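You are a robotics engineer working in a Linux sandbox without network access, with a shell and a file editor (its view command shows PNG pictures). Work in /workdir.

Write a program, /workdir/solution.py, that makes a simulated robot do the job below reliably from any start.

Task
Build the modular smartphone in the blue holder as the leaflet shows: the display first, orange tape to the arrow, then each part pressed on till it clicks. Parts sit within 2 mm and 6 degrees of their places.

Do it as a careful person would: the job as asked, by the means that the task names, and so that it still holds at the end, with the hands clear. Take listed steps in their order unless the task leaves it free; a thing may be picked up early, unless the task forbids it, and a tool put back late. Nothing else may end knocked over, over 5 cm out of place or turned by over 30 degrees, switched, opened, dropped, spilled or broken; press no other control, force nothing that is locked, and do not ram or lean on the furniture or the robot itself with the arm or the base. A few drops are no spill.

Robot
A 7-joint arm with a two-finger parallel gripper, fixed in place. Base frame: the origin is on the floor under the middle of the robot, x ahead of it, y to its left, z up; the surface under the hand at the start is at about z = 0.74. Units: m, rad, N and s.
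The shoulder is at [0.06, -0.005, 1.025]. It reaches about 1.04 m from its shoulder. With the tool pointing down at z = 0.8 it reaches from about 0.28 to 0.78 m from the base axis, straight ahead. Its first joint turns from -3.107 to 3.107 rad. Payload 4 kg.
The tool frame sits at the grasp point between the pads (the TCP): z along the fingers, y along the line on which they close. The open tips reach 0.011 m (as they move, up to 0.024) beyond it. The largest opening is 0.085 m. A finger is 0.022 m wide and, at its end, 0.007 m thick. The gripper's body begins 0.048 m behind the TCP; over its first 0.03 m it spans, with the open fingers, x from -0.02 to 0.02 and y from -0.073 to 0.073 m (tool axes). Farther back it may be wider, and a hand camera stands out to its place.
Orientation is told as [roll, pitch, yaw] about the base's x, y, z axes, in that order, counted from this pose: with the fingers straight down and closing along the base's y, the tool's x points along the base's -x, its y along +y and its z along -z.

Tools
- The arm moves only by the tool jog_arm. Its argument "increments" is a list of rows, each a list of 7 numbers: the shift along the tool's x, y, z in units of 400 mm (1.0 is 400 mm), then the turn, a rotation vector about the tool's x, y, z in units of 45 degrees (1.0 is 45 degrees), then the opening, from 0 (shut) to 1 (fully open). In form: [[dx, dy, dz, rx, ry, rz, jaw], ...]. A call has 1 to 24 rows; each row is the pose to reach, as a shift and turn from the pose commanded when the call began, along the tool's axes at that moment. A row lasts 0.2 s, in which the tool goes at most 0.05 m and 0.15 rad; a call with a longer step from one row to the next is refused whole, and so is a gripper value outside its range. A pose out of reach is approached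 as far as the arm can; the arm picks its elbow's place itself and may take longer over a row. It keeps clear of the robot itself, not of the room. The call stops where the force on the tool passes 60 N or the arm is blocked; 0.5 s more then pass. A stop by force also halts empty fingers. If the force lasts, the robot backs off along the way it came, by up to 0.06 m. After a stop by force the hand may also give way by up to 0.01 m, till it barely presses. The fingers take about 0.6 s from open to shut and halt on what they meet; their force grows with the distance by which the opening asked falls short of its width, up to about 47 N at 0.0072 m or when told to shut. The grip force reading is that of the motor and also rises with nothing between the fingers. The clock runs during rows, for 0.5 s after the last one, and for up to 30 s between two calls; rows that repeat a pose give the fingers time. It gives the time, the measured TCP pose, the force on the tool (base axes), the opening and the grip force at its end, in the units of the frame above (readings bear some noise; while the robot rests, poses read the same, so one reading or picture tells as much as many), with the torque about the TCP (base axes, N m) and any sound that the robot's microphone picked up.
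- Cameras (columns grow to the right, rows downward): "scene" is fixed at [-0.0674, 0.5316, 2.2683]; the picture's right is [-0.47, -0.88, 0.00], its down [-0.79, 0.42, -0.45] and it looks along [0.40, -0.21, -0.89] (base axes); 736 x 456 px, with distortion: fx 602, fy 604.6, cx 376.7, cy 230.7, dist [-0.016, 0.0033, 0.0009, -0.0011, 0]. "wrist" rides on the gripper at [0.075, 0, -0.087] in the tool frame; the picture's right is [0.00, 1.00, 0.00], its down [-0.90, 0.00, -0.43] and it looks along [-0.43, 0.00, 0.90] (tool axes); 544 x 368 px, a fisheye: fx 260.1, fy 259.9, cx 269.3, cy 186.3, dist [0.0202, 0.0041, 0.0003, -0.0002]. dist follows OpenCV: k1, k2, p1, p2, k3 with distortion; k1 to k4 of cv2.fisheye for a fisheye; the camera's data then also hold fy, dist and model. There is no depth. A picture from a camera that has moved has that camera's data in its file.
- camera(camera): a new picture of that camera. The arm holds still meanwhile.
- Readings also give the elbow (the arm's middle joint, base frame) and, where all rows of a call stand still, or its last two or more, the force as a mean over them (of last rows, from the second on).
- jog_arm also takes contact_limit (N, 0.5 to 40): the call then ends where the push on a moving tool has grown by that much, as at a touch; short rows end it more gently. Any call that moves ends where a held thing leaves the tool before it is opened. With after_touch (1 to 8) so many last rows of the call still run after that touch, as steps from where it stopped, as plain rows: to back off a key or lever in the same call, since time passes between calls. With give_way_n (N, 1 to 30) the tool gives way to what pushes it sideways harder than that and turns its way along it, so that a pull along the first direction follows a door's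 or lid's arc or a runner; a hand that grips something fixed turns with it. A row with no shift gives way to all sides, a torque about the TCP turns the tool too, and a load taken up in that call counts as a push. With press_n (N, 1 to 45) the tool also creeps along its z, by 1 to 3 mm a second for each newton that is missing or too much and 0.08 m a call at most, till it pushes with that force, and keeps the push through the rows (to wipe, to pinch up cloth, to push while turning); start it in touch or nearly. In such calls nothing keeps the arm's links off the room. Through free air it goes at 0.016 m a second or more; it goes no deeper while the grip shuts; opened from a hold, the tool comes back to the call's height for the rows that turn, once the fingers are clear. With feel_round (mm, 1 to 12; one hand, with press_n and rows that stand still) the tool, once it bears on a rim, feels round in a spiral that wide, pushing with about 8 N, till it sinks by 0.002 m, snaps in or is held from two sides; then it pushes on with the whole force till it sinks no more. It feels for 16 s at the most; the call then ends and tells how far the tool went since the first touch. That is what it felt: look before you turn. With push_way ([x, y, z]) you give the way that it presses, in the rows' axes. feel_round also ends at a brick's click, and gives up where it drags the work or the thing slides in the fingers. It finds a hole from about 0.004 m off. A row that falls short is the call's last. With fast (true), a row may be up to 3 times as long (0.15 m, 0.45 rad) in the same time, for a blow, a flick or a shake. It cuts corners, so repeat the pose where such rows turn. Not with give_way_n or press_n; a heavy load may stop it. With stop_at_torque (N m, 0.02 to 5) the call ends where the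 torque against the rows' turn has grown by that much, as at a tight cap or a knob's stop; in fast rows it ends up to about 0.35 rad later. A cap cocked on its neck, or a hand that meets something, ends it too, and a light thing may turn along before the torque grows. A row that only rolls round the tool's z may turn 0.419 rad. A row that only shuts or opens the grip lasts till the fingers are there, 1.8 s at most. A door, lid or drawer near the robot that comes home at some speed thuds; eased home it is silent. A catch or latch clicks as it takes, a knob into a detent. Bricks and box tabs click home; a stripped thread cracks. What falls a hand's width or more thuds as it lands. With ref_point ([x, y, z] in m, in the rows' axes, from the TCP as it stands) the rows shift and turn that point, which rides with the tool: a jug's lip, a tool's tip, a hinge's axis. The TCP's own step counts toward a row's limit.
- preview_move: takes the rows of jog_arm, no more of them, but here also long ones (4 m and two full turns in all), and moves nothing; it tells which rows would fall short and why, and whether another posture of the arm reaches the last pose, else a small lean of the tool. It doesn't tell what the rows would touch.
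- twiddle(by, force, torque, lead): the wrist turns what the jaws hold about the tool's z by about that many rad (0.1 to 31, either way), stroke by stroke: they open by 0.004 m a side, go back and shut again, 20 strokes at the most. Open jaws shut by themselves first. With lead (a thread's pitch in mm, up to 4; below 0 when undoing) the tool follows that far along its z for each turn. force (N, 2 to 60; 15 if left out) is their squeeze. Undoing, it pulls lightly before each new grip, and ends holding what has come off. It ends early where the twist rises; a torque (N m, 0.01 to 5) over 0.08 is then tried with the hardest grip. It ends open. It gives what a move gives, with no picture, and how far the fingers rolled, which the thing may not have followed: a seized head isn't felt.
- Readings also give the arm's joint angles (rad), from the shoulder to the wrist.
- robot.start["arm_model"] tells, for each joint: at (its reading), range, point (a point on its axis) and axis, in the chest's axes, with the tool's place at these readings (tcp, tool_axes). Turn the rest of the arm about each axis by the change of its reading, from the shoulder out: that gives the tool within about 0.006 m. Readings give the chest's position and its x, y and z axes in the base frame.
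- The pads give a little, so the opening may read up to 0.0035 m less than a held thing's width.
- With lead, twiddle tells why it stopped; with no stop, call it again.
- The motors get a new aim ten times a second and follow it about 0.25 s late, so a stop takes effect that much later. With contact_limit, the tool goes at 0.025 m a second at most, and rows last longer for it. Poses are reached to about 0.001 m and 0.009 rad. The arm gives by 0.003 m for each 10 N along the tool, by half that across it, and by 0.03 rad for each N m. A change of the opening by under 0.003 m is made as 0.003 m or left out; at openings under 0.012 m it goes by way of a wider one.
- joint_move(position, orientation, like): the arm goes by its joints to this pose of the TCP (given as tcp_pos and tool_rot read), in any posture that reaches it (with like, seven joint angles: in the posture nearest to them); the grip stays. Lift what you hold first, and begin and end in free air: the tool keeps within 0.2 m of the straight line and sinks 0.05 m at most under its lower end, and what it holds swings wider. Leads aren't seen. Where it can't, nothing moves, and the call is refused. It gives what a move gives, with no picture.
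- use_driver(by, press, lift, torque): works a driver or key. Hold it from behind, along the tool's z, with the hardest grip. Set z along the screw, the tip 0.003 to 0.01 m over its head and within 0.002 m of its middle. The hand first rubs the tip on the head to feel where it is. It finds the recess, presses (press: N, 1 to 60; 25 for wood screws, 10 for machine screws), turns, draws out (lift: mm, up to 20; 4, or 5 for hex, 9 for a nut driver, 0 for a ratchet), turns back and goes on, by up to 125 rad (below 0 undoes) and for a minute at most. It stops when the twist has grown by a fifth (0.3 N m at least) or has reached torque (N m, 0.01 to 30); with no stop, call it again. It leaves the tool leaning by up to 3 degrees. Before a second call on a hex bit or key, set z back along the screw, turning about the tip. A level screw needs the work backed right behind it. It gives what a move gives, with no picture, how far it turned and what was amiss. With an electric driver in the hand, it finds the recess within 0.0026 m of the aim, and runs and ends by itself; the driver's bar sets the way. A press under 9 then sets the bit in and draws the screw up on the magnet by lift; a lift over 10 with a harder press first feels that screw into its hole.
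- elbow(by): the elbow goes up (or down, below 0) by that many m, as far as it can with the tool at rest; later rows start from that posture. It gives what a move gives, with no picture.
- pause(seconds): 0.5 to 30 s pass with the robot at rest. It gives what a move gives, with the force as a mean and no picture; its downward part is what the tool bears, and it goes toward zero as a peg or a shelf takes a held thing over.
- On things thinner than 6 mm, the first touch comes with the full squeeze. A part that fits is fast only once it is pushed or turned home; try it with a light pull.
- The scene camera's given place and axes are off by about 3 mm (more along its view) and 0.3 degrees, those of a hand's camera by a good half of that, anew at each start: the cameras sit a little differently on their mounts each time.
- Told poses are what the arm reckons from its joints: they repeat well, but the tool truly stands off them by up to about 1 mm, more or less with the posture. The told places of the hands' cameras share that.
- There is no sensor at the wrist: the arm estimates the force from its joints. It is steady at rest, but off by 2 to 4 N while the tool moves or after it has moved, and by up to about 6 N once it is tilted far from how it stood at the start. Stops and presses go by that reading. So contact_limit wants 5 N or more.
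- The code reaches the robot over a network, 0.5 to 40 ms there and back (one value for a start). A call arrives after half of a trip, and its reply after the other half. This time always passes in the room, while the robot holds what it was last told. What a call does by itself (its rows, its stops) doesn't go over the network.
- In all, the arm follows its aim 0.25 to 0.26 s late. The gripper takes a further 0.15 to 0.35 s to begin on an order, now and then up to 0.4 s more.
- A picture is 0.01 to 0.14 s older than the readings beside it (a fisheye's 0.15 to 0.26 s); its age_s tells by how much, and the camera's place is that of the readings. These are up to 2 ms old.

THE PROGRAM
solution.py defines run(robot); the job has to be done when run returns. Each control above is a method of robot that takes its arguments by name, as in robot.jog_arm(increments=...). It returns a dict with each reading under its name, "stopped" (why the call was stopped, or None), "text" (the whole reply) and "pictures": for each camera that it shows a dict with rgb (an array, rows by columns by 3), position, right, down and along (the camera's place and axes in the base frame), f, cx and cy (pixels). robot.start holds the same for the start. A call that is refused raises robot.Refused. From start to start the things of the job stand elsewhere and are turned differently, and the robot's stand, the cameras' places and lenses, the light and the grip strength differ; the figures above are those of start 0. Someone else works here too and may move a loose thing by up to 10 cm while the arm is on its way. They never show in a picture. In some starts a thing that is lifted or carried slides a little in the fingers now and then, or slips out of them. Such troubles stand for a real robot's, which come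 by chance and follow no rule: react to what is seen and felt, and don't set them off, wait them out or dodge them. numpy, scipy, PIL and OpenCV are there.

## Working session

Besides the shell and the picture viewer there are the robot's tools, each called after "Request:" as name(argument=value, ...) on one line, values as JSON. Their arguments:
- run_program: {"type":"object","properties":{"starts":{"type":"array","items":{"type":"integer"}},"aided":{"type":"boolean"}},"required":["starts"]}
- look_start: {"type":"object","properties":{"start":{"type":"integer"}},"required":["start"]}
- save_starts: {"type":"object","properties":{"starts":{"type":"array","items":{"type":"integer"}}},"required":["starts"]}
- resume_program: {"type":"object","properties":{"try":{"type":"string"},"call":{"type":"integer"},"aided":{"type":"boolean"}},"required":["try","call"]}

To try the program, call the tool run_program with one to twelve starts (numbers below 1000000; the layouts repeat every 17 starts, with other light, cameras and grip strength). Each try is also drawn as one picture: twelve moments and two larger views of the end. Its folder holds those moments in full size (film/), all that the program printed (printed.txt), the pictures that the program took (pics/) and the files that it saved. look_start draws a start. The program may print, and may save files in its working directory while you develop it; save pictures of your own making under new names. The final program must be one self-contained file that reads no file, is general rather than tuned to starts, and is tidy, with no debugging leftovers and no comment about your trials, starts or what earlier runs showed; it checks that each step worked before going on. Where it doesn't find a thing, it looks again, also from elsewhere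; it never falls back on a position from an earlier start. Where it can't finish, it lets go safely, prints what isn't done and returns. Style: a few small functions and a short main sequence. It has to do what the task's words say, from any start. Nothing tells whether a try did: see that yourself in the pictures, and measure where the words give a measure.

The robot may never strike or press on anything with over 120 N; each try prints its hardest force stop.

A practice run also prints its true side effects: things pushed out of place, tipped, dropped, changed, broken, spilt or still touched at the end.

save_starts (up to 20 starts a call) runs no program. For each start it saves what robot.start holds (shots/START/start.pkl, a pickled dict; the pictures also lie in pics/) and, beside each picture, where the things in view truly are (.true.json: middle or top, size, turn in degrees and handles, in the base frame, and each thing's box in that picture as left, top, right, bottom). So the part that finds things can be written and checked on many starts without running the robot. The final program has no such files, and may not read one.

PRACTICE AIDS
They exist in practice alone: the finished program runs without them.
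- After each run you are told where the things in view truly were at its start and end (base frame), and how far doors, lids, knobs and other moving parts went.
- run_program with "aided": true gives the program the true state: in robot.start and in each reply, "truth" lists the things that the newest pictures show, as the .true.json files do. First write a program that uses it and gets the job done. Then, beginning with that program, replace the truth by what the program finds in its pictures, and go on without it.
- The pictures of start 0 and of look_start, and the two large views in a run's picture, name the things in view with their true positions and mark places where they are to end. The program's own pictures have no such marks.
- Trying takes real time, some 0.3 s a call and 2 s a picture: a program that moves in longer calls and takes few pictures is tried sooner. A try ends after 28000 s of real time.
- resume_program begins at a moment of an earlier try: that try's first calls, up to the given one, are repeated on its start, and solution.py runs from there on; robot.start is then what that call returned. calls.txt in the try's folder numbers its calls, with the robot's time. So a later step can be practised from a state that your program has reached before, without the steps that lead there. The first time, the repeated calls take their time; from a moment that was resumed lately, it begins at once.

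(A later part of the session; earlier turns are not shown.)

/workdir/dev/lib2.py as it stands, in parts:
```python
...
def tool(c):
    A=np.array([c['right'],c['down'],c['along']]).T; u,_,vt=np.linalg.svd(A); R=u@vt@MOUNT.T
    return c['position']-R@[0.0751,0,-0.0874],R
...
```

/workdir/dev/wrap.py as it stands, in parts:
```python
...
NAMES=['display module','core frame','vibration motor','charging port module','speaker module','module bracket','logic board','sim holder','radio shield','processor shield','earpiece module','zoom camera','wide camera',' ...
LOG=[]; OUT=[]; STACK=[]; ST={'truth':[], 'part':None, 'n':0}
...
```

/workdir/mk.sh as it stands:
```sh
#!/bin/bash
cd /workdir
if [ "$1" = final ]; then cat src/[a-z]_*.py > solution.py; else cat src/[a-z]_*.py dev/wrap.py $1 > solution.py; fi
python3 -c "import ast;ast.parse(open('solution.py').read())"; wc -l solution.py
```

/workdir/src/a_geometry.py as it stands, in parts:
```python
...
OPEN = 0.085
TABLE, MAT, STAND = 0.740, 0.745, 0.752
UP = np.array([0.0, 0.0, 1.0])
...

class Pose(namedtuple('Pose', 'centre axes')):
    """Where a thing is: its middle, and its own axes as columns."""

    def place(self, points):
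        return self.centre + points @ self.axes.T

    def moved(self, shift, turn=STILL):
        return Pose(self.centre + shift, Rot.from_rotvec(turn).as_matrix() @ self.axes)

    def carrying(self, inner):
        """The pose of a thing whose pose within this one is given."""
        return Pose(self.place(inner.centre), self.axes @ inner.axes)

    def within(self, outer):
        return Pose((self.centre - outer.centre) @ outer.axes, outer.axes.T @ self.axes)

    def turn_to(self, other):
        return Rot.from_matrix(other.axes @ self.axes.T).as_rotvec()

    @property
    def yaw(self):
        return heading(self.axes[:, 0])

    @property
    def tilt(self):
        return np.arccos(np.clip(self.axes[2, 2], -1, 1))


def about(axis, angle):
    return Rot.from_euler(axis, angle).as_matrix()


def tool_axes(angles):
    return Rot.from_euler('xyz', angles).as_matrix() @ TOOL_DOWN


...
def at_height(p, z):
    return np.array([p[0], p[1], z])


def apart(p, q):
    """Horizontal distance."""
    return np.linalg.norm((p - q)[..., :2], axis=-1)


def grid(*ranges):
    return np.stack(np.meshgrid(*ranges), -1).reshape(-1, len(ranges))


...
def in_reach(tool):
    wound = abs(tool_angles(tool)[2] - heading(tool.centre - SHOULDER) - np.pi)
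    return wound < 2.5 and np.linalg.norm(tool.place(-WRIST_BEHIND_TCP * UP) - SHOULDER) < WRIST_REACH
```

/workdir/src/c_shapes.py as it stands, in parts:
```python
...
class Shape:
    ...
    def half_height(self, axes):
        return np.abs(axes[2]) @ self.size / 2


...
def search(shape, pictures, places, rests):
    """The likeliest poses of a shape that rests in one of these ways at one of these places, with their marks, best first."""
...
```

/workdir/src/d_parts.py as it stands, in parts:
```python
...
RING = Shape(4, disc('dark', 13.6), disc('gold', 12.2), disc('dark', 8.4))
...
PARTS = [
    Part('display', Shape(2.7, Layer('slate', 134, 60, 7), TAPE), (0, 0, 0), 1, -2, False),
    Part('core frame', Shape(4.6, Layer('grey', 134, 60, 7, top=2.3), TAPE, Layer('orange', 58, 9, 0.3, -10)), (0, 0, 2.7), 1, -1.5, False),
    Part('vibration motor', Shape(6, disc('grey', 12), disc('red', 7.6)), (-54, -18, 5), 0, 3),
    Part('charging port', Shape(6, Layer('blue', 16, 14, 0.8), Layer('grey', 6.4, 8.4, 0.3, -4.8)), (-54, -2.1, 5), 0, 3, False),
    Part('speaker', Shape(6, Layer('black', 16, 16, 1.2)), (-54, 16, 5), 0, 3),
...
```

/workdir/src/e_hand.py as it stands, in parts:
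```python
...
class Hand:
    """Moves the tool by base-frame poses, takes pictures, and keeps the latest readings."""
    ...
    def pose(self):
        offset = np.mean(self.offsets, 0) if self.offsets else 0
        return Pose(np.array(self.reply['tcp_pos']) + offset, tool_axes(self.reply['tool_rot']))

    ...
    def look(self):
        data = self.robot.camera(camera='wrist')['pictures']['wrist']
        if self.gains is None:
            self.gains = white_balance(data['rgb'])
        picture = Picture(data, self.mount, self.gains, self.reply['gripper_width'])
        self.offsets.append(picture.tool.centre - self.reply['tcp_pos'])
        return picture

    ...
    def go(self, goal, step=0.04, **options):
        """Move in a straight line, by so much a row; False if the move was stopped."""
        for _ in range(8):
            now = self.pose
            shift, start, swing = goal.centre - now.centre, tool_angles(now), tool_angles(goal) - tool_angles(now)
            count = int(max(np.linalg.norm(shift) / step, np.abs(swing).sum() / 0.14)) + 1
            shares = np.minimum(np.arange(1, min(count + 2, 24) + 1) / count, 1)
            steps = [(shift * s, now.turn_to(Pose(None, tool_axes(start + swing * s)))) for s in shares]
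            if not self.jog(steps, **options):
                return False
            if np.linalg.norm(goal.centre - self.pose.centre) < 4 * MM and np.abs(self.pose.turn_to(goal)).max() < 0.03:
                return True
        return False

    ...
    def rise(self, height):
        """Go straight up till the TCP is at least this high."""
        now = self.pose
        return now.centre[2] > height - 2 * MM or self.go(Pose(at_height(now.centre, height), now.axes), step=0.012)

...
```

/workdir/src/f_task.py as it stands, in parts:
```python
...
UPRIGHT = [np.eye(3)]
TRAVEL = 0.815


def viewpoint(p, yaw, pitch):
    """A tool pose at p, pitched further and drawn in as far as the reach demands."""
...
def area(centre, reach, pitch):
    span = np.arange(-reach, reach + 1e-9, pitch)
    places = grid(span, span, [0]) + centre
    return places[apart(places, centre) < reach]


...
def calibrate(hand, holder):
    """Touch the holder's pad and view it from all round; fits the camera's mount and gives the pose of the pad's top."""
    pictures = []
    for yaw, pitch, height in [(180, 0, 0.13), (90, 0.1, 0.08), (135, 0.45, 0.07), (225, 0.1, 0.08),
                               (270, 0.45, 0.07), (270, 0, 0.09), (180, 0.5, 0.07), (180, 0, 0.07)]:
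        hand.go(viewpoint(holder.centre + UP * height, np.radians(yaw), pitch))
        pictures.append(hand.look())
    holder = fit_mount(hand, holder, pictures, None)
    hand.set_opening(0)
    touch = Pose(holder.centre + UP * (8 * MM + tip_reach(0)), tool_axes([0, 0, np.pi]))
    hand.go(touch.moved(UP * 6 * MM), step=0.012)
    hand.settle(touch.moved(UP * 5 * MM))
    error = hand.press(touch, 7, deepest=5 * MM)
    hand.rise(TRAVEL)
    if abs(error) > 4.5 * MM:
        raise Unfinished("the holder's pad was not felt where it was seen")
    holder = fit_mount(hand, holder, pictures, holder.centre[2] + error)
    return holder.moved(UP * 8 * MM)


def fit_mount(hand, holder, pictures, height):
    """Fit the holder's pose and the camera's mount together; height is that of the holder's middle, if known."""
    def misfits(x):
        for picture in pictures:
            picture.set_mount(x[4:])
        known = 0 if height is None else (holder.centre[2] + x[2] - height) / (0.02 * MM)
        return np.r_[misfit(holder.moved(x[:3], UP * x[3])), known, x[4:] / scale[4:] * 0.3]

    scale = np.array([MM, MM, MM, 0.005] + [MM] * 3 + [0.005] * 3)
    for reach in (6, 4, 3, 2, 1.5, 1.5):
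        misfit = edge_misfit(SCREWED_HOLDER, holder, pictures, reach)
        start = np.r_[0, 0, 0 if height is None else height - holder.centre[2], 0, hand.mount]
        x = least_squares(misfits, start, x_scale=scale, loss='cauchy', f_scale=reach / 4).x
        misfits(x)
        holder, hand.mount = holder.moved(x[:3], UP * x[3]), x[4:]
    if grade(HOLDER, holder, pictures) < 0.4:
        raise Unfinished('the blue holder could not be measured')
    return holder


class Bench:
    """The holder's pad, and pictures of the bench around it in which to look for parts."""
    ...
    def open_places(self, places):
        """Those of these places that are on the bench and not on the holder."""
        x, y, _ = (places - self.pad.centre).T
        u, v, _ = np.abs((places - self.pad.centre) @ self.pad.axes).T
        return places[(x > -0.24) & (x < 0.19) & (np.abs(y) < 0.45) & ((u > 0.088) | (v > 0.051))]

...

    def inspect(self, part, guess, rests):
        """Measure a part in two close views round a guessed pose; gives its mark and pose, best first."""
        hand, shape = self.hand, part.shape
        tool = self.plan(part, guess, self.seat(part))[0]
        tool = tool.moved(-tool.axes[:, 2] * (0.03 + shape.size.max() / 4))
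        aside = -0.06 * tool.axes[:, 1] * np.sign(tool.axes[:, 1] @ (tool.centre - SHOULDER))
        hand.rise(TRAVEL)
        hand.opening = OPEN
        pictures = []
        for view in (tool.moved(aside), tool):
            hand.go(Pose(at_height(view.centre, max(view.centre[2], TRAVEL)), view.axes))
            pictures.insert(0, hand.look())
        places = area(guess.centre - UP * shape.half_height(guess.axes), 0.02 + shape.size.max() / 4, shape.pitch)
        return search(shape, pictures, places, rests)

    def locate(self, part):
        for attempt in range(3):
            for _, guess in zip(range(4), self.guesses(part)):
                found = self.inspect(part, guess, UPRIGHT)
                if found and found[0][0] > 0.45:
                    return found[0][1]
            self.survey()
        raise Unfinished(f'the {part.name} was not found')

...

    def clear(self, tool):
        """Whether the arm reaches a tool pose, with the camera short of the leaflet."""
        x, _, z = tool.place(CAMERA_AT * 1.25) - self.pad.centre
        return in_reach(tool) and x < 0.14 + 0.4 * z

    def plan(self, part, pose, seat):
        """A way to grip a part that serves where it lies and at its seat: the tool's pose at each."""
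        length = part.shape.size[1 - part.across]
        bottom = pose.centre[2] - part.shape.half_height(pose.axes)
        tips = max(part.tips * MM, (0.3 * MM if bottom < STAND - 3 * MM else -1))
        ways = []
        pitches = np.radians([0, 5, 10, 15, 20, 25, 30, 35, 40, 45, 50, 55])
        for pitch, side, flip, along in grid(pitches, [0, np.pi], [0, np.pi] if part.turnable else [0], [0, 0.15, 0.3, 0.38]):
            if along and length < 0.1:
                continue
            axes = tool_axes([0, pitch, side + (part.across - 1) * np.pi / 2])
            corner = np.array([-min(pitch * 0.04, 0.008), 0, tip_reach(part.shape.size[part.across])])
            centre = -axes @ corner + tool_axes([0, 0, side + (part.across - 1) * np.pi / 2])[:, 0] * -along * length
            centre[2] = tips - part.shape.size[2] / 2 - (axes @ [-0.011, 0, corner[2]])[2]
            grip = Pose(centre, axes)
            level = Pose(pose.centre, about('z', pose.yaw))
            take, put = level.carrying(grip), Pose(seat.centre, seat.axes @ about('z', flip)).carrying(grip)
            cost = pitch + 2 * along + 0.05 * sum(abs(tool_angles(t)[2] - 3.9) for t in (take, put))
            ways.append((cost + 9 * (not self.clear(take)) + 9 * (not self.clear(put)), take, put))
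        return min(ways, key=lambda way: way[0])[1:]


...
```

View /workdir/view/a.png

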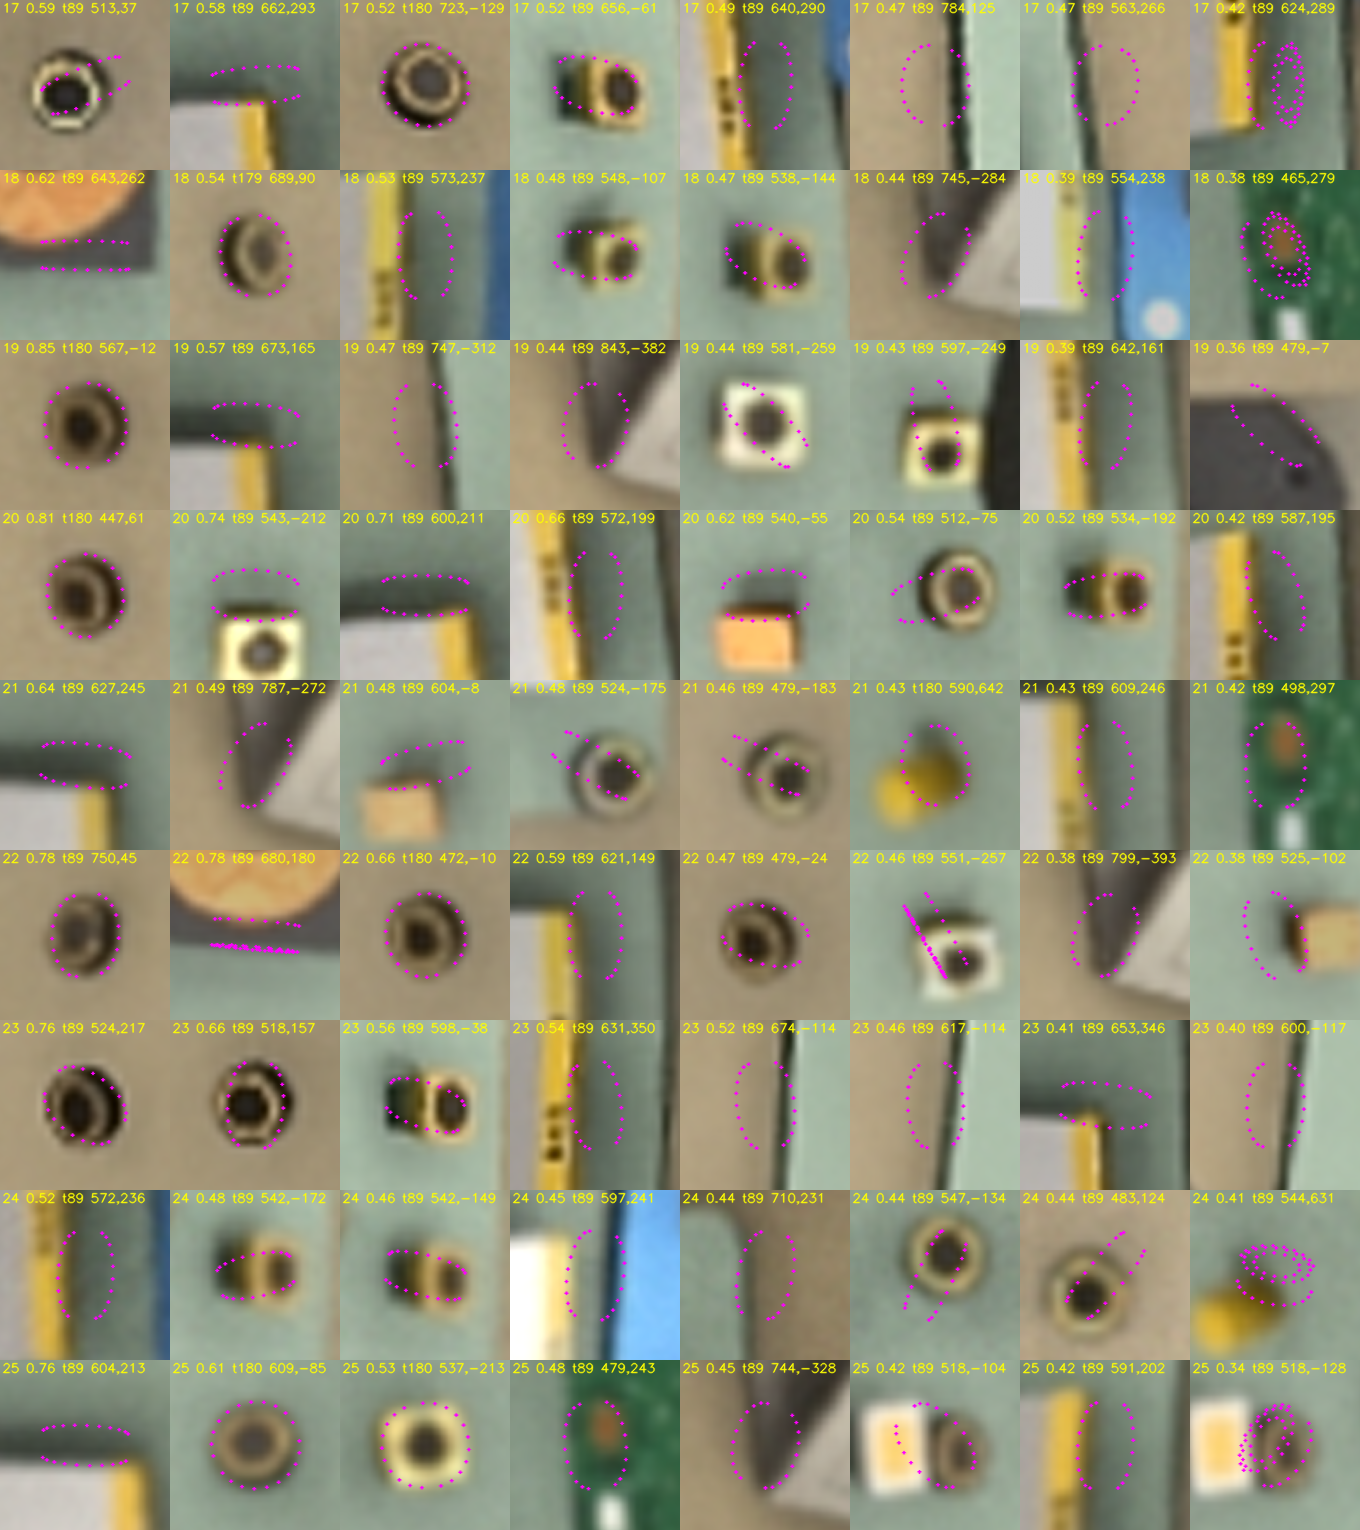

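```bash
cd /workdir && python3 - <<'E'
s=open('src/e_hand.py').read()
s=s.replace("""        data = self.robot.camera(""","""        self.reply = self.robot.pause(seconds=0.5)
        data = self.robot.camera(""")
s=s.replace("min(count + 2, 24)","min(count + 1, 24)")
open('src/e_hand.py','w').write(s)
s=open('src/f_task.py').read()
a=s.index("    for yaw, pitch, height in"); b=s.index("        pictures.append(hand.look())\n    holder = fit_mount")
s=s[:a]+"""    for yaw, pitch, offset in CALIBRATION_VIEWS:
        hand.go(viewpoint(holder.centre + offset, np.radians(yaw), pitch))
"""+s[b:]
s=s.replace("TRAVEL = 0.815\n","""TRAVEL = 0.805
CALIBRATION_VIEWS = [(180, 0, (0, 0.11, 0.1)), (180, 0, (0, -0.11, 0.1)), (90, 0.1, (-0.08, 0, 0.1)), (90, 0, (0, 0, 0.08)),
                     (180, 0.5, (0, 0, 0.07)), (270, 0.45, (0, 0, 0.07)), (270, 0, (-0.1, 0, 0.1)), (270, 0, (0, 0, 0.08)),
                     (180, 0, (0, 0, 0.07))]
""")
a=s.index("    def inspect("); b=s.index("    def locate(")
s=s[:a]+'''    def close_views(self, p, span):
        """Three pictures of a thing of this span at p: from both sides, where it does not glare, and from the middle."""
        hand, pictures = self.hand, []
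        hand.rise(TRAVEL)
        hand.opening = OPEN
        side = np.sign(hand.pose.centre[1] - p[1]) * np.array([0, 0.085, 0])
        for aside in (side, -side, 0 * side):
            views = [Pose(at_height(p + aside - [np.sin(pitch) * 0.05 + back, 0, 0], TRAVEL + span / 6), tool_axes([0, pitch, np.pi]))
                     for pitch, back in grid(np.arange(0, 0.8, 0.05), np.arange(0, 0.2, 0.02))]
            hand.go(next((view for view in views if self.clear(view)), views[-1]))
            pictures.append(hand.look())
        return pictures

    def inspect(self, part, guess, rests):
        """Measure a part in close views round a guessed pose; gives marks and poses, best first."""
        shape = part.shape
        places = area(guess.centre - UP * shape.half_height(guess.axes), 0.02 + shape.size.max() / 4, shape.pitch)
        return search(shape, self.close_views(guess.centre, shape.size.max()), places, rests)

'''+s[b:]
a=s.index("    def clear("); b=s.index("    def plan(")
s=s[:a]+'''    def clear(self, tool):
        """Whether the arm reaches a tool pose, with the hand short of the leaflet."""
        x, _, z = (tool.place(HAND_HULL) - self.pad.centre).T
        return in_reach(tool) and (x < 0.155 + 0.45 * z).all()

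'''+s[b:]
open('src/f_task.py','w').write(s)
s=open('src/a_geometry.py').read()
s=s.replace("\n\nclass Pose","""HAND_HULL = np.array([[x, y, z] for xs, reach, z in [((-0.011, 0.011), 0.05, 0.012), ((-0.02, 0.02), 0.073, -0.05),
                                                     ((-0.045, 0.095), 0.035, -0.085)] for x in xs for y in (-reach, reach)])


class Pose""",1).replace("]).T\nHAND","]).T\nHAND")
open('src/a_geometry.py','w').write(s)
E
sed -n 18,26p src/a_geometry.py
cat > dev/col2.py <<'E'
def _run(robot):
    hand=Hand(robot); b=Bench(hand)
    T={t['name']:t for e in LOG for t in e.get('truth') or []}
    rings=[]
    F=[]
    for p in b.pictures:
        F+=search(RING,[p],b.open_places(area(at_height(p.eye,MAT),0.25,RING.pitch)),[np.eye(3),about('x',np.pi)])
    for m,q in sorted(F,key=lambda f:-f[0]):
        if all(apart(q.centre,r)>0.02 for r in rings) and all(apart(q.centre,np.array(t['centre']))>max(t['size'])*0.6+0.004 for t in T.values()) and len(rings)<2: rings.append(q.centre)
    if 'camera bezel' not in T:
        t=T['module bracket']; y=np.radians(t['yaw']); T['camera bezel']=dict(centre=np.array(t['centre'])-0.078*np.array([np.cos(y),np.sin(y),0]))
    for part,name in zip(PARTS,NAMES):
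        c=rings.pop(0) if name=='lens ring' and rings else T[name]['centre'] if name in T else None
        if c is None: continue
        ST['part']=part.name; STACK.append('inspect')
        b.close_views(np.array(c),part.shape.size.max()); LOG[-1]['guess']=np.array(c); STACK.pop()
    hand.rise(0.9)
E
sed -i 's/if grade(HOLDER, holder, pictures) < 0.4:/if grade(HOLDER, holder, pictures) < 0.25:/' src/f_task.py
./mk.sh dev/col2.py
```

```text
CAMERA_AT = np.array([0.0751, 0.0, -0.0874])
CAMERA_AXES = np.array([[0, 1, 0], [-0.90283, 0, -0.43], [-0.43, 0, 0.90283]]).T
HAND_HULL = np.array([[x, y, z] for xs, reach, z in [((-0.011, 0.011), 0.05, 0.012), ((-0.02, 0.02), 0.073, -0.05),
                                                     ((-0.045, 0.095), 0.035, -0.085)] for x in xs for y in (-reach, reach)])


class Pose(namedtuple('Pose', 'centre axes')):
    """Where a thing is: its middle, and its own axes as columns."""

872 solution.py
```

Request:
run_program(starts=[18,22,23,27,28,29,30,31], aided=true)

```text
start 18: the program ran to its end; ended at 240 s after 249 calls; force stops 0; side effects: none; picture: runs/018_start18/film.png
truly, at the start (base frame, m): display module middle [0.468, 0.382, 0.753], turned -89.0 degrees; core frame middle [0.563, 0.383, 0.754], turned -89.0 degrees; speaker module middle [0.458, 0.005, 0.755], turned -82.0 degrees; charging port module middle [0.465, -0.046, 0.755], turned -82.0 degrees; vibration motor middle [0.472, -0.098, 0.755], turned -82.0 degrees; module bracket middle [0.653, -0.125, 0.754], turned -82.0 degrees; logic board middle [0.47, 0.268, 0.753], turned -89.0 degrees; processor shield middle [0.48, -0.149, 0.754], turned -82.0 degrees; radio shield middle [0.512, 0.013, 0.754], turned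 -82.0 degrees; sim holder middle [0.52, -0.038, 0.754], turned -82.0 degrees; wide camera middle [0.527, -0.09, 0.754], turned -82.0 degrees; zoom camera middle [0.534, -0.141, 0.754], turned -82.0 degrees; earpiece module middle [0.567, 0.021, 0.754], turned -82.0 degrees; slim battery middle [0.565, 0.269, 0.755], turned -89.0 degrees; charging coil middle [0.66, 0.27, 0.754], turned -89.0 degrees; teal back shell middle [0.658, 0.384, 0.755], turned -89.0 degrees
truly, at the end (base frame, m): display module middle [0.468, 0.382, 0.753], turned -89.0 degrees; core frame middle [0.563, 0.383, 0.754], turned -89.0 degrees; speaker module middle [0.458, 0.005, 0.755], turned -82.0 degrees; charging port module middle [0.465, -0.046, 0.755], turned -82.0 degrees; vibration motor middle [0.472, -0.098, 0.755], turned -82.0 degrees; module bracket middle [0.653, -0.125, 0.754], turned -82.0 degrees; logic board middle [0.47, 0.268, 0.753], turned -89.0 degrees; processor shield middle [0.48, -0.149, 0.754], turned -82.0 degrees; radio shield middle [0.512, 0.013, 0.754], turned -82.0 degrees; sim holder middle [0.52, -0.038, 0.754], turned -82.0 degrees; wide camera middle [0.527, -0.09, 0.754], turned -82.0 degrees; zoom camera middle [0.534, -0.141, 0.754], turned -82.0 degrees; earpiece module middle [0.567, 0.021, 0.754], turned -82.0 degrees; slim battery middle [0.565, 0.269, 0.755], turned -89.0 degrees; charging coil middle [0.66, 0.27, 0.754], turned -89.0 degrees; teal back shell middle [0.658, 0.384, 0.755], turned -89.0 degrees
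calls 249 clicks 0 last second lens ring real 169 cpu 5

start 22: the program ran to its end; ended at 237 s after 246 calls; force stops 0; side effects: none; picture: runs/018_start22/film.png
truly, at the start (base frame, m): display module middle [0.512, 0.296, 0.753], turned -92.0 degrees; core frame middle [0.607, 0.293, 0.754], turned -92.0 degrees; speaker module middle [0.47, -0.115, 0.755], turned -82.0 degrees; charging port module middle [0.478, -0.166, 0.755], turned -82.0 degrees; vibration motor middle [0.485, -0.218, 0.755], turned -82.0 degrees; module bracket middle [0.666, -0.245, 0.754], turned -82.0 degrees; logic board middle [0.509, 0.182, 0.753], turned -92.0 degrees; processor shield middle [0.492, -0.269, 0.754], turned -82.0 degrees; radio shield middle [0.525, -0.107, 0.754], turned -82.0 degrees; sim holder middle [0.532, -0.159, 0.754], turned -82.0 degrees; wide camera middle [0.54, -0.21, 0.754], turned -82.0 degrees; zoom camera middle [0.547, -0.262, 0.754], turned -82.0 degrees; earpiece module middle [0.579, -0.099, 0.754], turned -82.0 degrees; slim battery middle [0.604, 0.18, 0.755], turned -92.0 degrees; charging coil middle [0.699, 0.177, 0.754], turned -92.0 degrees; teal back shell middle [0.702, 0.291, 0.755], turned -92.0 degrees
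truly, at the end (base frame, m): display module middle [0.512, 0.296, 0.753], turned -92.0 degrees; core frame middle [0.607, 0.293, 0.754], turned -92.0 degrees; speaker module middle [0.47, -0.115, 0.755], turned -82.0 degrees; charging port module middle [0.478, -0.166, 0.755], turned -82.0 degrees; vibration motor middle [0.485, -0.218, 0.755], turned -82.0 degrees; module bracket middle [0.666, -0.245, 0.754], turned -82.0 degrees; logic board middle [0.509, 0.182, 0.753], turned -92.0 degrees; processor shield middle [0.492, -0.269, 0.754], turned -82.0 degrees; radio shield middle [0.525, -0.107, 0.754], turned -82.0 degrees; sim holder middle [0.532, -0.159, 0.754], turned -82.0 degrees; wide camera middle [0.54, -0.21, 0.754], turned -82.0 degrees; zoom camera middle [0.547, -0.262, 0.754], turned -82.0 degrees; earpiece module middle [0.579, -0.099, 0.754], turned -82.0 degrees; slim battery middle [0.604, 0.18, 0.755], turned -92.0 degrees; charging coil middle [0.699, 0.177, 0.754], turned -92.0 degrees; teal back shell middle [0.702, 0.291, 0.755], turned -92.0 degrees
calls 246 clicks 0 last second lens ring real 165 cpu 4

start 23: the program ran to its end; ended at 250 s after 244 calls; force stops 0; side effects: none; picture: runs/018_start23/film.png
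truly, at the start (base frame, m): display module middle [0.534, 0.496, 0.753], turned -91.0 degrees; core frame middle [0.629, 0.494, 0.754], turned -91.0 degrees; speaker module middle [0.542, 0.113, 0.755], turned -89.0 degrees; charging port module middle [0.543, 0.061, 0.755], turned -89.0 degrees; vibration motor middle [0.543, 0.009, 0.755], turned -89.0 degrees; module bracket middle [0.719, -0.041, 0.754], turned -89.0 degrees; logic board middle [0.532, 0.382, 0.753], turned -91.0 degrees; processor shield middle [0.544, -0.043, 0.754], turned -89.0 degrees; radio shield middle [0.597, 0.113, 0.754], turned -89.0 degrees; sim holder middle [0.598, 0.061, 0.754], turned -89.0 degrees; wide camera middle [0.598, 0.009, 0.754], turned -89.0 degrees; zoom camera middle [0.599, -0.043, 0.754], turned -89.0 degrees; earpiece module middle [0.652, 0.114, 0.754], turned -89.0 degrees; slim battery middle [0.627, 0.38, 0.755], turned -91.0 degrees; charging coil middle [0.722, 0.378, 0.754], turned -91.0 degrees; teal back shell middle [0.724, 0.492, 0.755], turned -91.0 degrees
truly, at the end (base frame, m): display module middle [0.534, 0.496, 0.753], turned -91.0 degrees; core frame middle [0.629, 0.494, 0.754], turned -91.0 degrees; speaker module middle [0.542, 0.113, 0.755], turned -89.0 degrees; charging port module middle [0.543, 0.061, 0.755], turned -89.0 degrees; vibration motor middle [0.543, 0.009, 0.755], turned -89.0 degrees; module bracket middle [0.719, -0.041, 0.754], turned -89.0 degrees; logic board middle [0.532, 0.382, 0.753], turned -91.0 degrees; processor shield middle [0.544, -0.043, 0.754], turned -89.0 degrees; wide camera middle [0.598, 0.009, 0.754], turned -89.0 degrees; earpiece module middle [0.652, 0.114, 0.754], turned -89.0 degrees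; slim battery middle [0.627, 0.38, 0.755], turned -91.0 degrees; charging coil middle [0.722, 0.378, 0.754], turned -91.0 degrees; teal back shell middle [0.724, 0.492, 0.755], turned -91.0 degrees; camera bezel middle [0.718, 0.037, 0.754], turned -89.0 degrees; spares board middle [0.66, -0.225, 0.749], turned -90.0 degrees; repair leaflet middle [0.939, -0.41, 0.873], turned -90.0 degrees
calls 244 clicks 0 last second lens ring real 173 cpu 5

start 27: the program ran to its end; ended at 242 s after 250 calls; force stops 0; side effects: none; picture: runs/018_start27/film.png
truly, at the start (base frame, m): display module middle [0.565, 0.397, 0.753], turned -90.0 degrees; core frame middle [0.66, 0.397, 0.754], turned -90.0 degrees; speaker module middle [0.539, 0.031, 0.755], turned -90.0 degrees; charging port module middle [0.54, -0.021, 0.755], turned -90.0 degrees; module bracket middle [0.716, -0.123, 0.754], turned -90.0 degrees; logic board middle [0.565, 0.283, 0.753], turned -90.0 degrees; processor shield middle [0.541, -0.125, 0.754], turned -90.0 degrees; sim holder middle [0.595, -0.02, 0.754], turned -90.0 degrees; wide camera middle [0.595, -0.072, 0.754], turned -90.0 degrees; zoom camera middle [0.596, -0.124, 0.754], turned -90.0 degrees; earpiece module middle [0.649, 0.032, 0.754], turned -90.0 degrees; slim battery middle [0.66, 0.283, 0.755], turned -90.0 degrees; charging coil middle [0.755, 0.283, 0.754], turned -90.0 degrees; teal back shell middle [0.755, 0.397, 0.755], turned -90.0 degrees; camera bezel middle [0.715, -0.045, 0.754], turned -90.0 degrees; lens ring middle [0.768, 0.101, 0.742], turned -49.0 degrees
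truly, at the end (base frame, m): display module middle [0.565, 0.397, 0.753], turned -90.0 degrees; core frame middle [0.66, 0.397, 0.754], turned -90.0 degrees; speaker module middle [0.539, 0.031, 0.755], turned -90.0 degrees; charging port module middle [0.54, -0.021, 0.755], turned -90.0 degrees; module bracket middle [0.716, -0.123, 0.754], turned -90.0 degrees; logic board middle [0.565, 0.283, 0.753], turned -90.0 degrees; radio shield middle [0.594, 0.032, 0.754], turned -90.0 degrees; sim holder middle [0.595, -0.02, 0.754], turned -90.0 degrees; zoom camera middle [0.596, -0.124, 0.754], turned -90.0 degrees; earpiece module middle [0.649, 0.032, 0.754], turned -90.0 degrees; slim battery middle [0.66, 0.283, 0.755], turned -90.0 degrees; charging coil middle [0.755, 0.283, 0.754], turned -90.0 degrees; teal back shell middle [0.755, 0.397, 0.755], turned -90.0 degrees; camera bezel middle [0.715, -0.045, 0.754], turned -90.0 degrees; lens ring middle [0.768, 0.101, 0.742], turned -49.0 degrees; lens ring middle [0.748, -0.147, 0.747], turned 69.0 degrees
calls 250 clicks 0 last second lens ring real 165 cpu 4

start 28: the program ran to its end; ended at 239 s after 245 calls; force stops 0; side effects: none; picture: runs/018_start28/film.png
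truly, at the start (base frame, m): display module middle [0.42, 0.447, 0.753], turned -91.0 degrees; core frame middle [0.514, 0.445, 0.754], turned -91.0 degrees; speaker module middle [0.441, 0.05, 0.755], turned -90.0 degrees; charging port module middle [0.441, -0.002, 0.755], turned -90.0 degrees; vibration motor middle [0.442, -0.054, 0.755], turned -90.0 degrees; module bracket middle [0.617, -0.105, 0.754], turned -90.0 degrees; logic board middle [0.417, 0.333, 0.753], turned -91.0 degrees; processor shield middle [0.442, -0.106, 0.754], turned -90.0 degrees; sim holder middle [0.496, -0.002, 0.754], turned -90.0 degrees; wide camera middle [0.497, -0.054, 0.754], turned -90.0 degrees; zoom camera middle [0.497, -0.106, 0.754], turned -90.0 degrees; earpiece module middle [0.551, 0.051, 0.754], turned -90.0 degrees; slim battery middle [0.512, 0.331, 0.755], turned -91.0 degrees; charging coil middle [0.607, 0.328, 0.754], turned -91.0 degrees; teal back shell middle [0.609, 0.442, 0.755], turned -91.0 degrees; camera bezel middle [0.617, -0.027, 0.754], turned -90.0 degrees
truly, at the end (base frame, m): display module middle [0.42, 0.447, 0.753], turned -91.0 degrees; core frame middle [0.514, 0.445, 0.754], turned -91.0 degrees; speaker module middle [0.441, 0.05, 0.755], turned -90.0 degrees; charging port module middle [0.441, -0.002, 0.755], turned -90.0 degrees; vibration motor middle [0.442, -0.054, 0.755], turned -90.0 degrees; module bracket middle [0.617, -0.105, 0.754], turned -90.0 degrees; logic board middle [0.417, 0.333, 0.753], turned -91.0 degrees; processor shield middle [0.442, -0.106, 0.754], turned -90.0 degrees; radio shield middle [0.496, 0.05, 0.754], turned -90.0 degrees; sim holder middle [0.496, -0.002, 0.754], turned -90.0 degrees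; wide camera middle [0.497, -0.054, 0.754], turned -90.0 degrees; zoom camera middle [0.497, -0.106, 0.754], turned -90.0 degrees; earpiece module middle [0.551, 0.051, 0.754], turned -90.0 degrees; slim battery middle [0.512, 0.331, 0.755], turned -91.0 degrees; charging coil middle [0.607, 0.328, 0.754], turned -91.0 degrees; teal back shell middle [0.609, 0.442, 0.755], turned -91.0 degrees
calls 245 clicks 0 last second lens ring real 169 cpu 5

start 29: the program ran to its end; ended at 244 s after 244 calls; force stops 0; side effects: none; picture: runs/018_start29/film.png
truly, at the start (base frame, m): display module middle [0.556, 0.438, 0.753], turned -87.0 degrees; core frame middle [0.651, 0.443, 0.754], turned -87.0 degrees; speaker module middle [0.552, 0.079, 0.755], turned -101.0 degrees; charging port module middle [0.542, 0.028, 0.755], turned -101.0 degrees; vibration motor middle [0.532, -0.023, 0.755], turned -101.0 degrees; module bracket middle [0.694, -0.108, 0.754], turned -101.0 degrees; logic board middle [0.561, 0.324, 0.753], turned -87.0 degrees; processor shield middle [0.522, -0.074, 0.754], turned -101.0 degrees; sim holder middle [0.596, 0.017, 0.754], turned -101.0 degrees; wide camera middle [0.586, -0.034, 0.754], turned -101.0 degrees; zoom camera middle [0.576, -0.085, 0.754], turned -101.0 degrees; earpiece module middle [0.66, 0.058, 0.754], turned -101.0 degrees; slim battery middle [0.656, 0.329, 0.755], turned -87.0 degrees; charging coil middle [0.751, 0.333, 0.754], turned -87.0 degrees; teal back shell middle [0.746, 0.447, 0.755], turned -87.0 degrees; camera bezel middle [0.709, -0.031, 0.754], turned -101.0 degrees
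truly, at the end (base frame, m): display module middle [0.556, 0.438, 0.753], turned -87.0 degrees; core frame middle [0.651, 0.443, 0.754], turned -87.0 degrees; speaker module middle [0.552, 0.079, 0.755], turned -101.0 degrees; charging port module middle [0.542, 0.028, 0.755], turned -101.0 degrees; vibration motor middle [0.532, -0.023, 0.755], turned -101.0 degrees; module bracket middle [0.694, -0.108, 0.754], turned -101.0 degrees; logic board middle [0.561, 0.324, 0.753], turned -87.0 degrees; processor shield middle [0.522, -0.074, 0.754], turned -101.0 degrees; radio shield middle [0.606, 0.068, 0.754], turned -101.0 degrees; sim holder middle [0.596, 0.017, 0.754], turned -101.0 degrees; wide camera middle [0.586, -0.034, 0.754], turned -101.0 degrees; zoom camera middle [0.576, -0.085, 0.754], turned -101.0 degrees; earpiece module middle [0.66, 0.058, 0.754], turned -101.0 degrees; slim battery middle [0.656, 0.329, 0.755], turned -87.0 degrees; charging coil middle [0.751, 0.333, 0.754], turned -87.0 degrees; teal back shell middle [0.746, 0.447, 0.755], turned -87.0 degrees
calls 244 clicks 0 last second lens ring real 169 cpu 5

start 30: the program ran to its end; ended at 237 s after 246 calls; force stops 0; side effects: none; picture: runs/018_start30/film.png
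truly, at the start (base frame, m): display module middle [0.473, 0.333, 0.753], turned -90.0 degrees; core frame middle [0.568, 0.333, 0.754], turned -90.0 degrees; speaker module middle [0.438, -0.037, 0.755], turned -87.0 degrees; charging port module middle [0.441, -0.089, 0.755], turned -87.0 degrees; vibration motor middle [0.443, -0.141, 0.755], turned -87.0 degrees; module bracket middle [0.62, -0.185, 0.754], turned -87.0 degrees; logic board middle [0.472, 0.219, 0.753], turned -90.0 degrees; processor shield middle [0.445, -0.193, 0.754], turned -87.0 degrees; radio shield middle [0.493, -0.035, 0.754], turned -87.0 degrees; sim holder middle [0.496, -0.087, 0.754], turned -87.0 degrees; wide camera middle [0.498, -0.139, 0.754], turned -87.0 degrees; zoom camera middle [0.5, -0.191, 0.754], turned -87.0 degrees; earpiece module middle [0.548, -0.032, 0.754], turned -87.0 degrees; slim battery middle [0.567, 0.219, 0.755], turned -90.0 degrees; charging coil middle [0.662, 0.218, 0.754], turned -90.0 degrees; teal back shell middle [0.663, 0.332, 0.755], turned -90.0 degrees
truly, at the end (base frame, m): display module middle [0.473, 0.333, 0.753], turned -90.0 degrees; core frame middle [0.568, 0.333, 0.754], turned -90.0 degrees; speaker module middle [0.438, -0.037, 0.755], turned -87.0 degrees; charging port module middle [0.441, -0.089, 0.755], turned -87.0 degrees; module bracket middle [0.62, -0.185, 0.754], turned -87.0 degrees; logic board middle [0.472, 0.219, 0.753], turned -90.0 degrees; processor shield middle [0.445, -0.193, 0.754], turned -87.0 degrees; radio shield middle [0.493, -0.035, 0.754], turned -87.0 degrees; sim holder middle [0.496, -0.087, 0.754], turned -87.0 degrees; zoom camera middle [0.5, -0.191, 0.754], turned -87.0 degrees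; earpiece module middle [0.548, -0.032, 0.754], turned -87.0 degrees; slim battery middle [0.567, 0.219, 0.755], turned -90.0 degrees; charging coil middle [0.662, 0.218, 0.754], turned -90.0 degrees; teal back shell middle [0.663, 0.332, 0.755], turned -90.0 degrees; camera bezel middle [0.617, -0.107, 0.754], turned -87.0 degrees; lens ring middle [0.487, 0.12, 0.742], turned 73.0 degrees
calls 246 clicks 0 last second lens ring real 166 cpu 5

start 31: the program ran to its end; ended at 240 s after 245 calls; force stops 0; side effects: none; picture: runs/018_start31/film.png
truly, at the start (base frame, m): display module middle [0.515, 0.447, 0.753], turned -90.0 degrees; core frame middle [0.61, 0.447, 0.754], turned -90.0 degrees; speaker module middle [0.539, 0.092, 0.755], turned -108.0 degrees; charging port module middle [0.523, 0.042, 0.755], turned -108.0 degrees; vibration motor middle [0.507, -0.007, 0.755], turned -108.0 degrees; module bracket middle [0.657, -0.111, 0.754], turned -108.0 degrees; logic board middle [0.515, 0.333, 0.753], turned -90.0 degrees; processor shield middle [0.491, -0.057, 0.754], turned -108.0 degrees; radio shield middle [0.592, 0.074, 0.754], turned -108.0 degrees; sim holder middle [0.575, 0.025, 0.754], turned -108.0 degrees; wide camera middle [0.559, -0.024, 0.754], turned -108.0 degrees; zoom camera middle [0.543, -0.074, 0.754], turned -108.0 degrees; earpiece module middle [0.644, 0.057, 0.754], turned -108.0 degrees; slim battery middle [0.61, 0.333, 0.755], turned -90.0 degrees; charging coil middle [0.705, 0.333, 0.754], turned -90.0 degrees; teal back shell middle [0.705, 0.447, 0.755], turned -90.0 degrees
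truly, at the end (base frame, m): display module middle [0.515, 0.447, 0.753], turned -90.0 degrees; core frame middle [0.61, 0.447, 0.754], turned -90.0 degrees; module bracket middle [0.657, -0.111, 0.754], turned -108.0 degrees; logic board middle [0.515, 0.333, 0.753], turned -90.0 degrees; radio shield middle [0.592, 0.074, 0.754], turned -108.0 degrees; earpiece module middle [0.644, 0.057, 0.754], turned -108.0 degrees; slim battery middle [0.61, 0.333, 0.755], turned -90.0 degrees; charging coil middle [0.705, 0.333, 0.754], turned -90.0 degrees; teal back shell middle [0.705, 0.447, 0.755], turned -90.0 degrees; camera bezel middle [0.681, -0.037, 0.754], turned -108.0 degrees; teal thumb cap middle [0.64, 0.595, 0.751], turned -90.0 degrees; pink game button middle [0.585, 0.595, 0.753], turned -90.0 degrees; housing parts board middle [0.61, 0.407, 0.749], turned -90.0 degrees; purple game button middle [0.585, 0.644, 0.753], turned -90.0 degrees; button parts board middle [0.61, 0.668, 0.742], turned -90.0 degrees; direction pad middle [0.53, 0.595, 0.753], turned -90.0 degrees
calls 245 clicks 0 last second lens ring real 168 cpu 4
```

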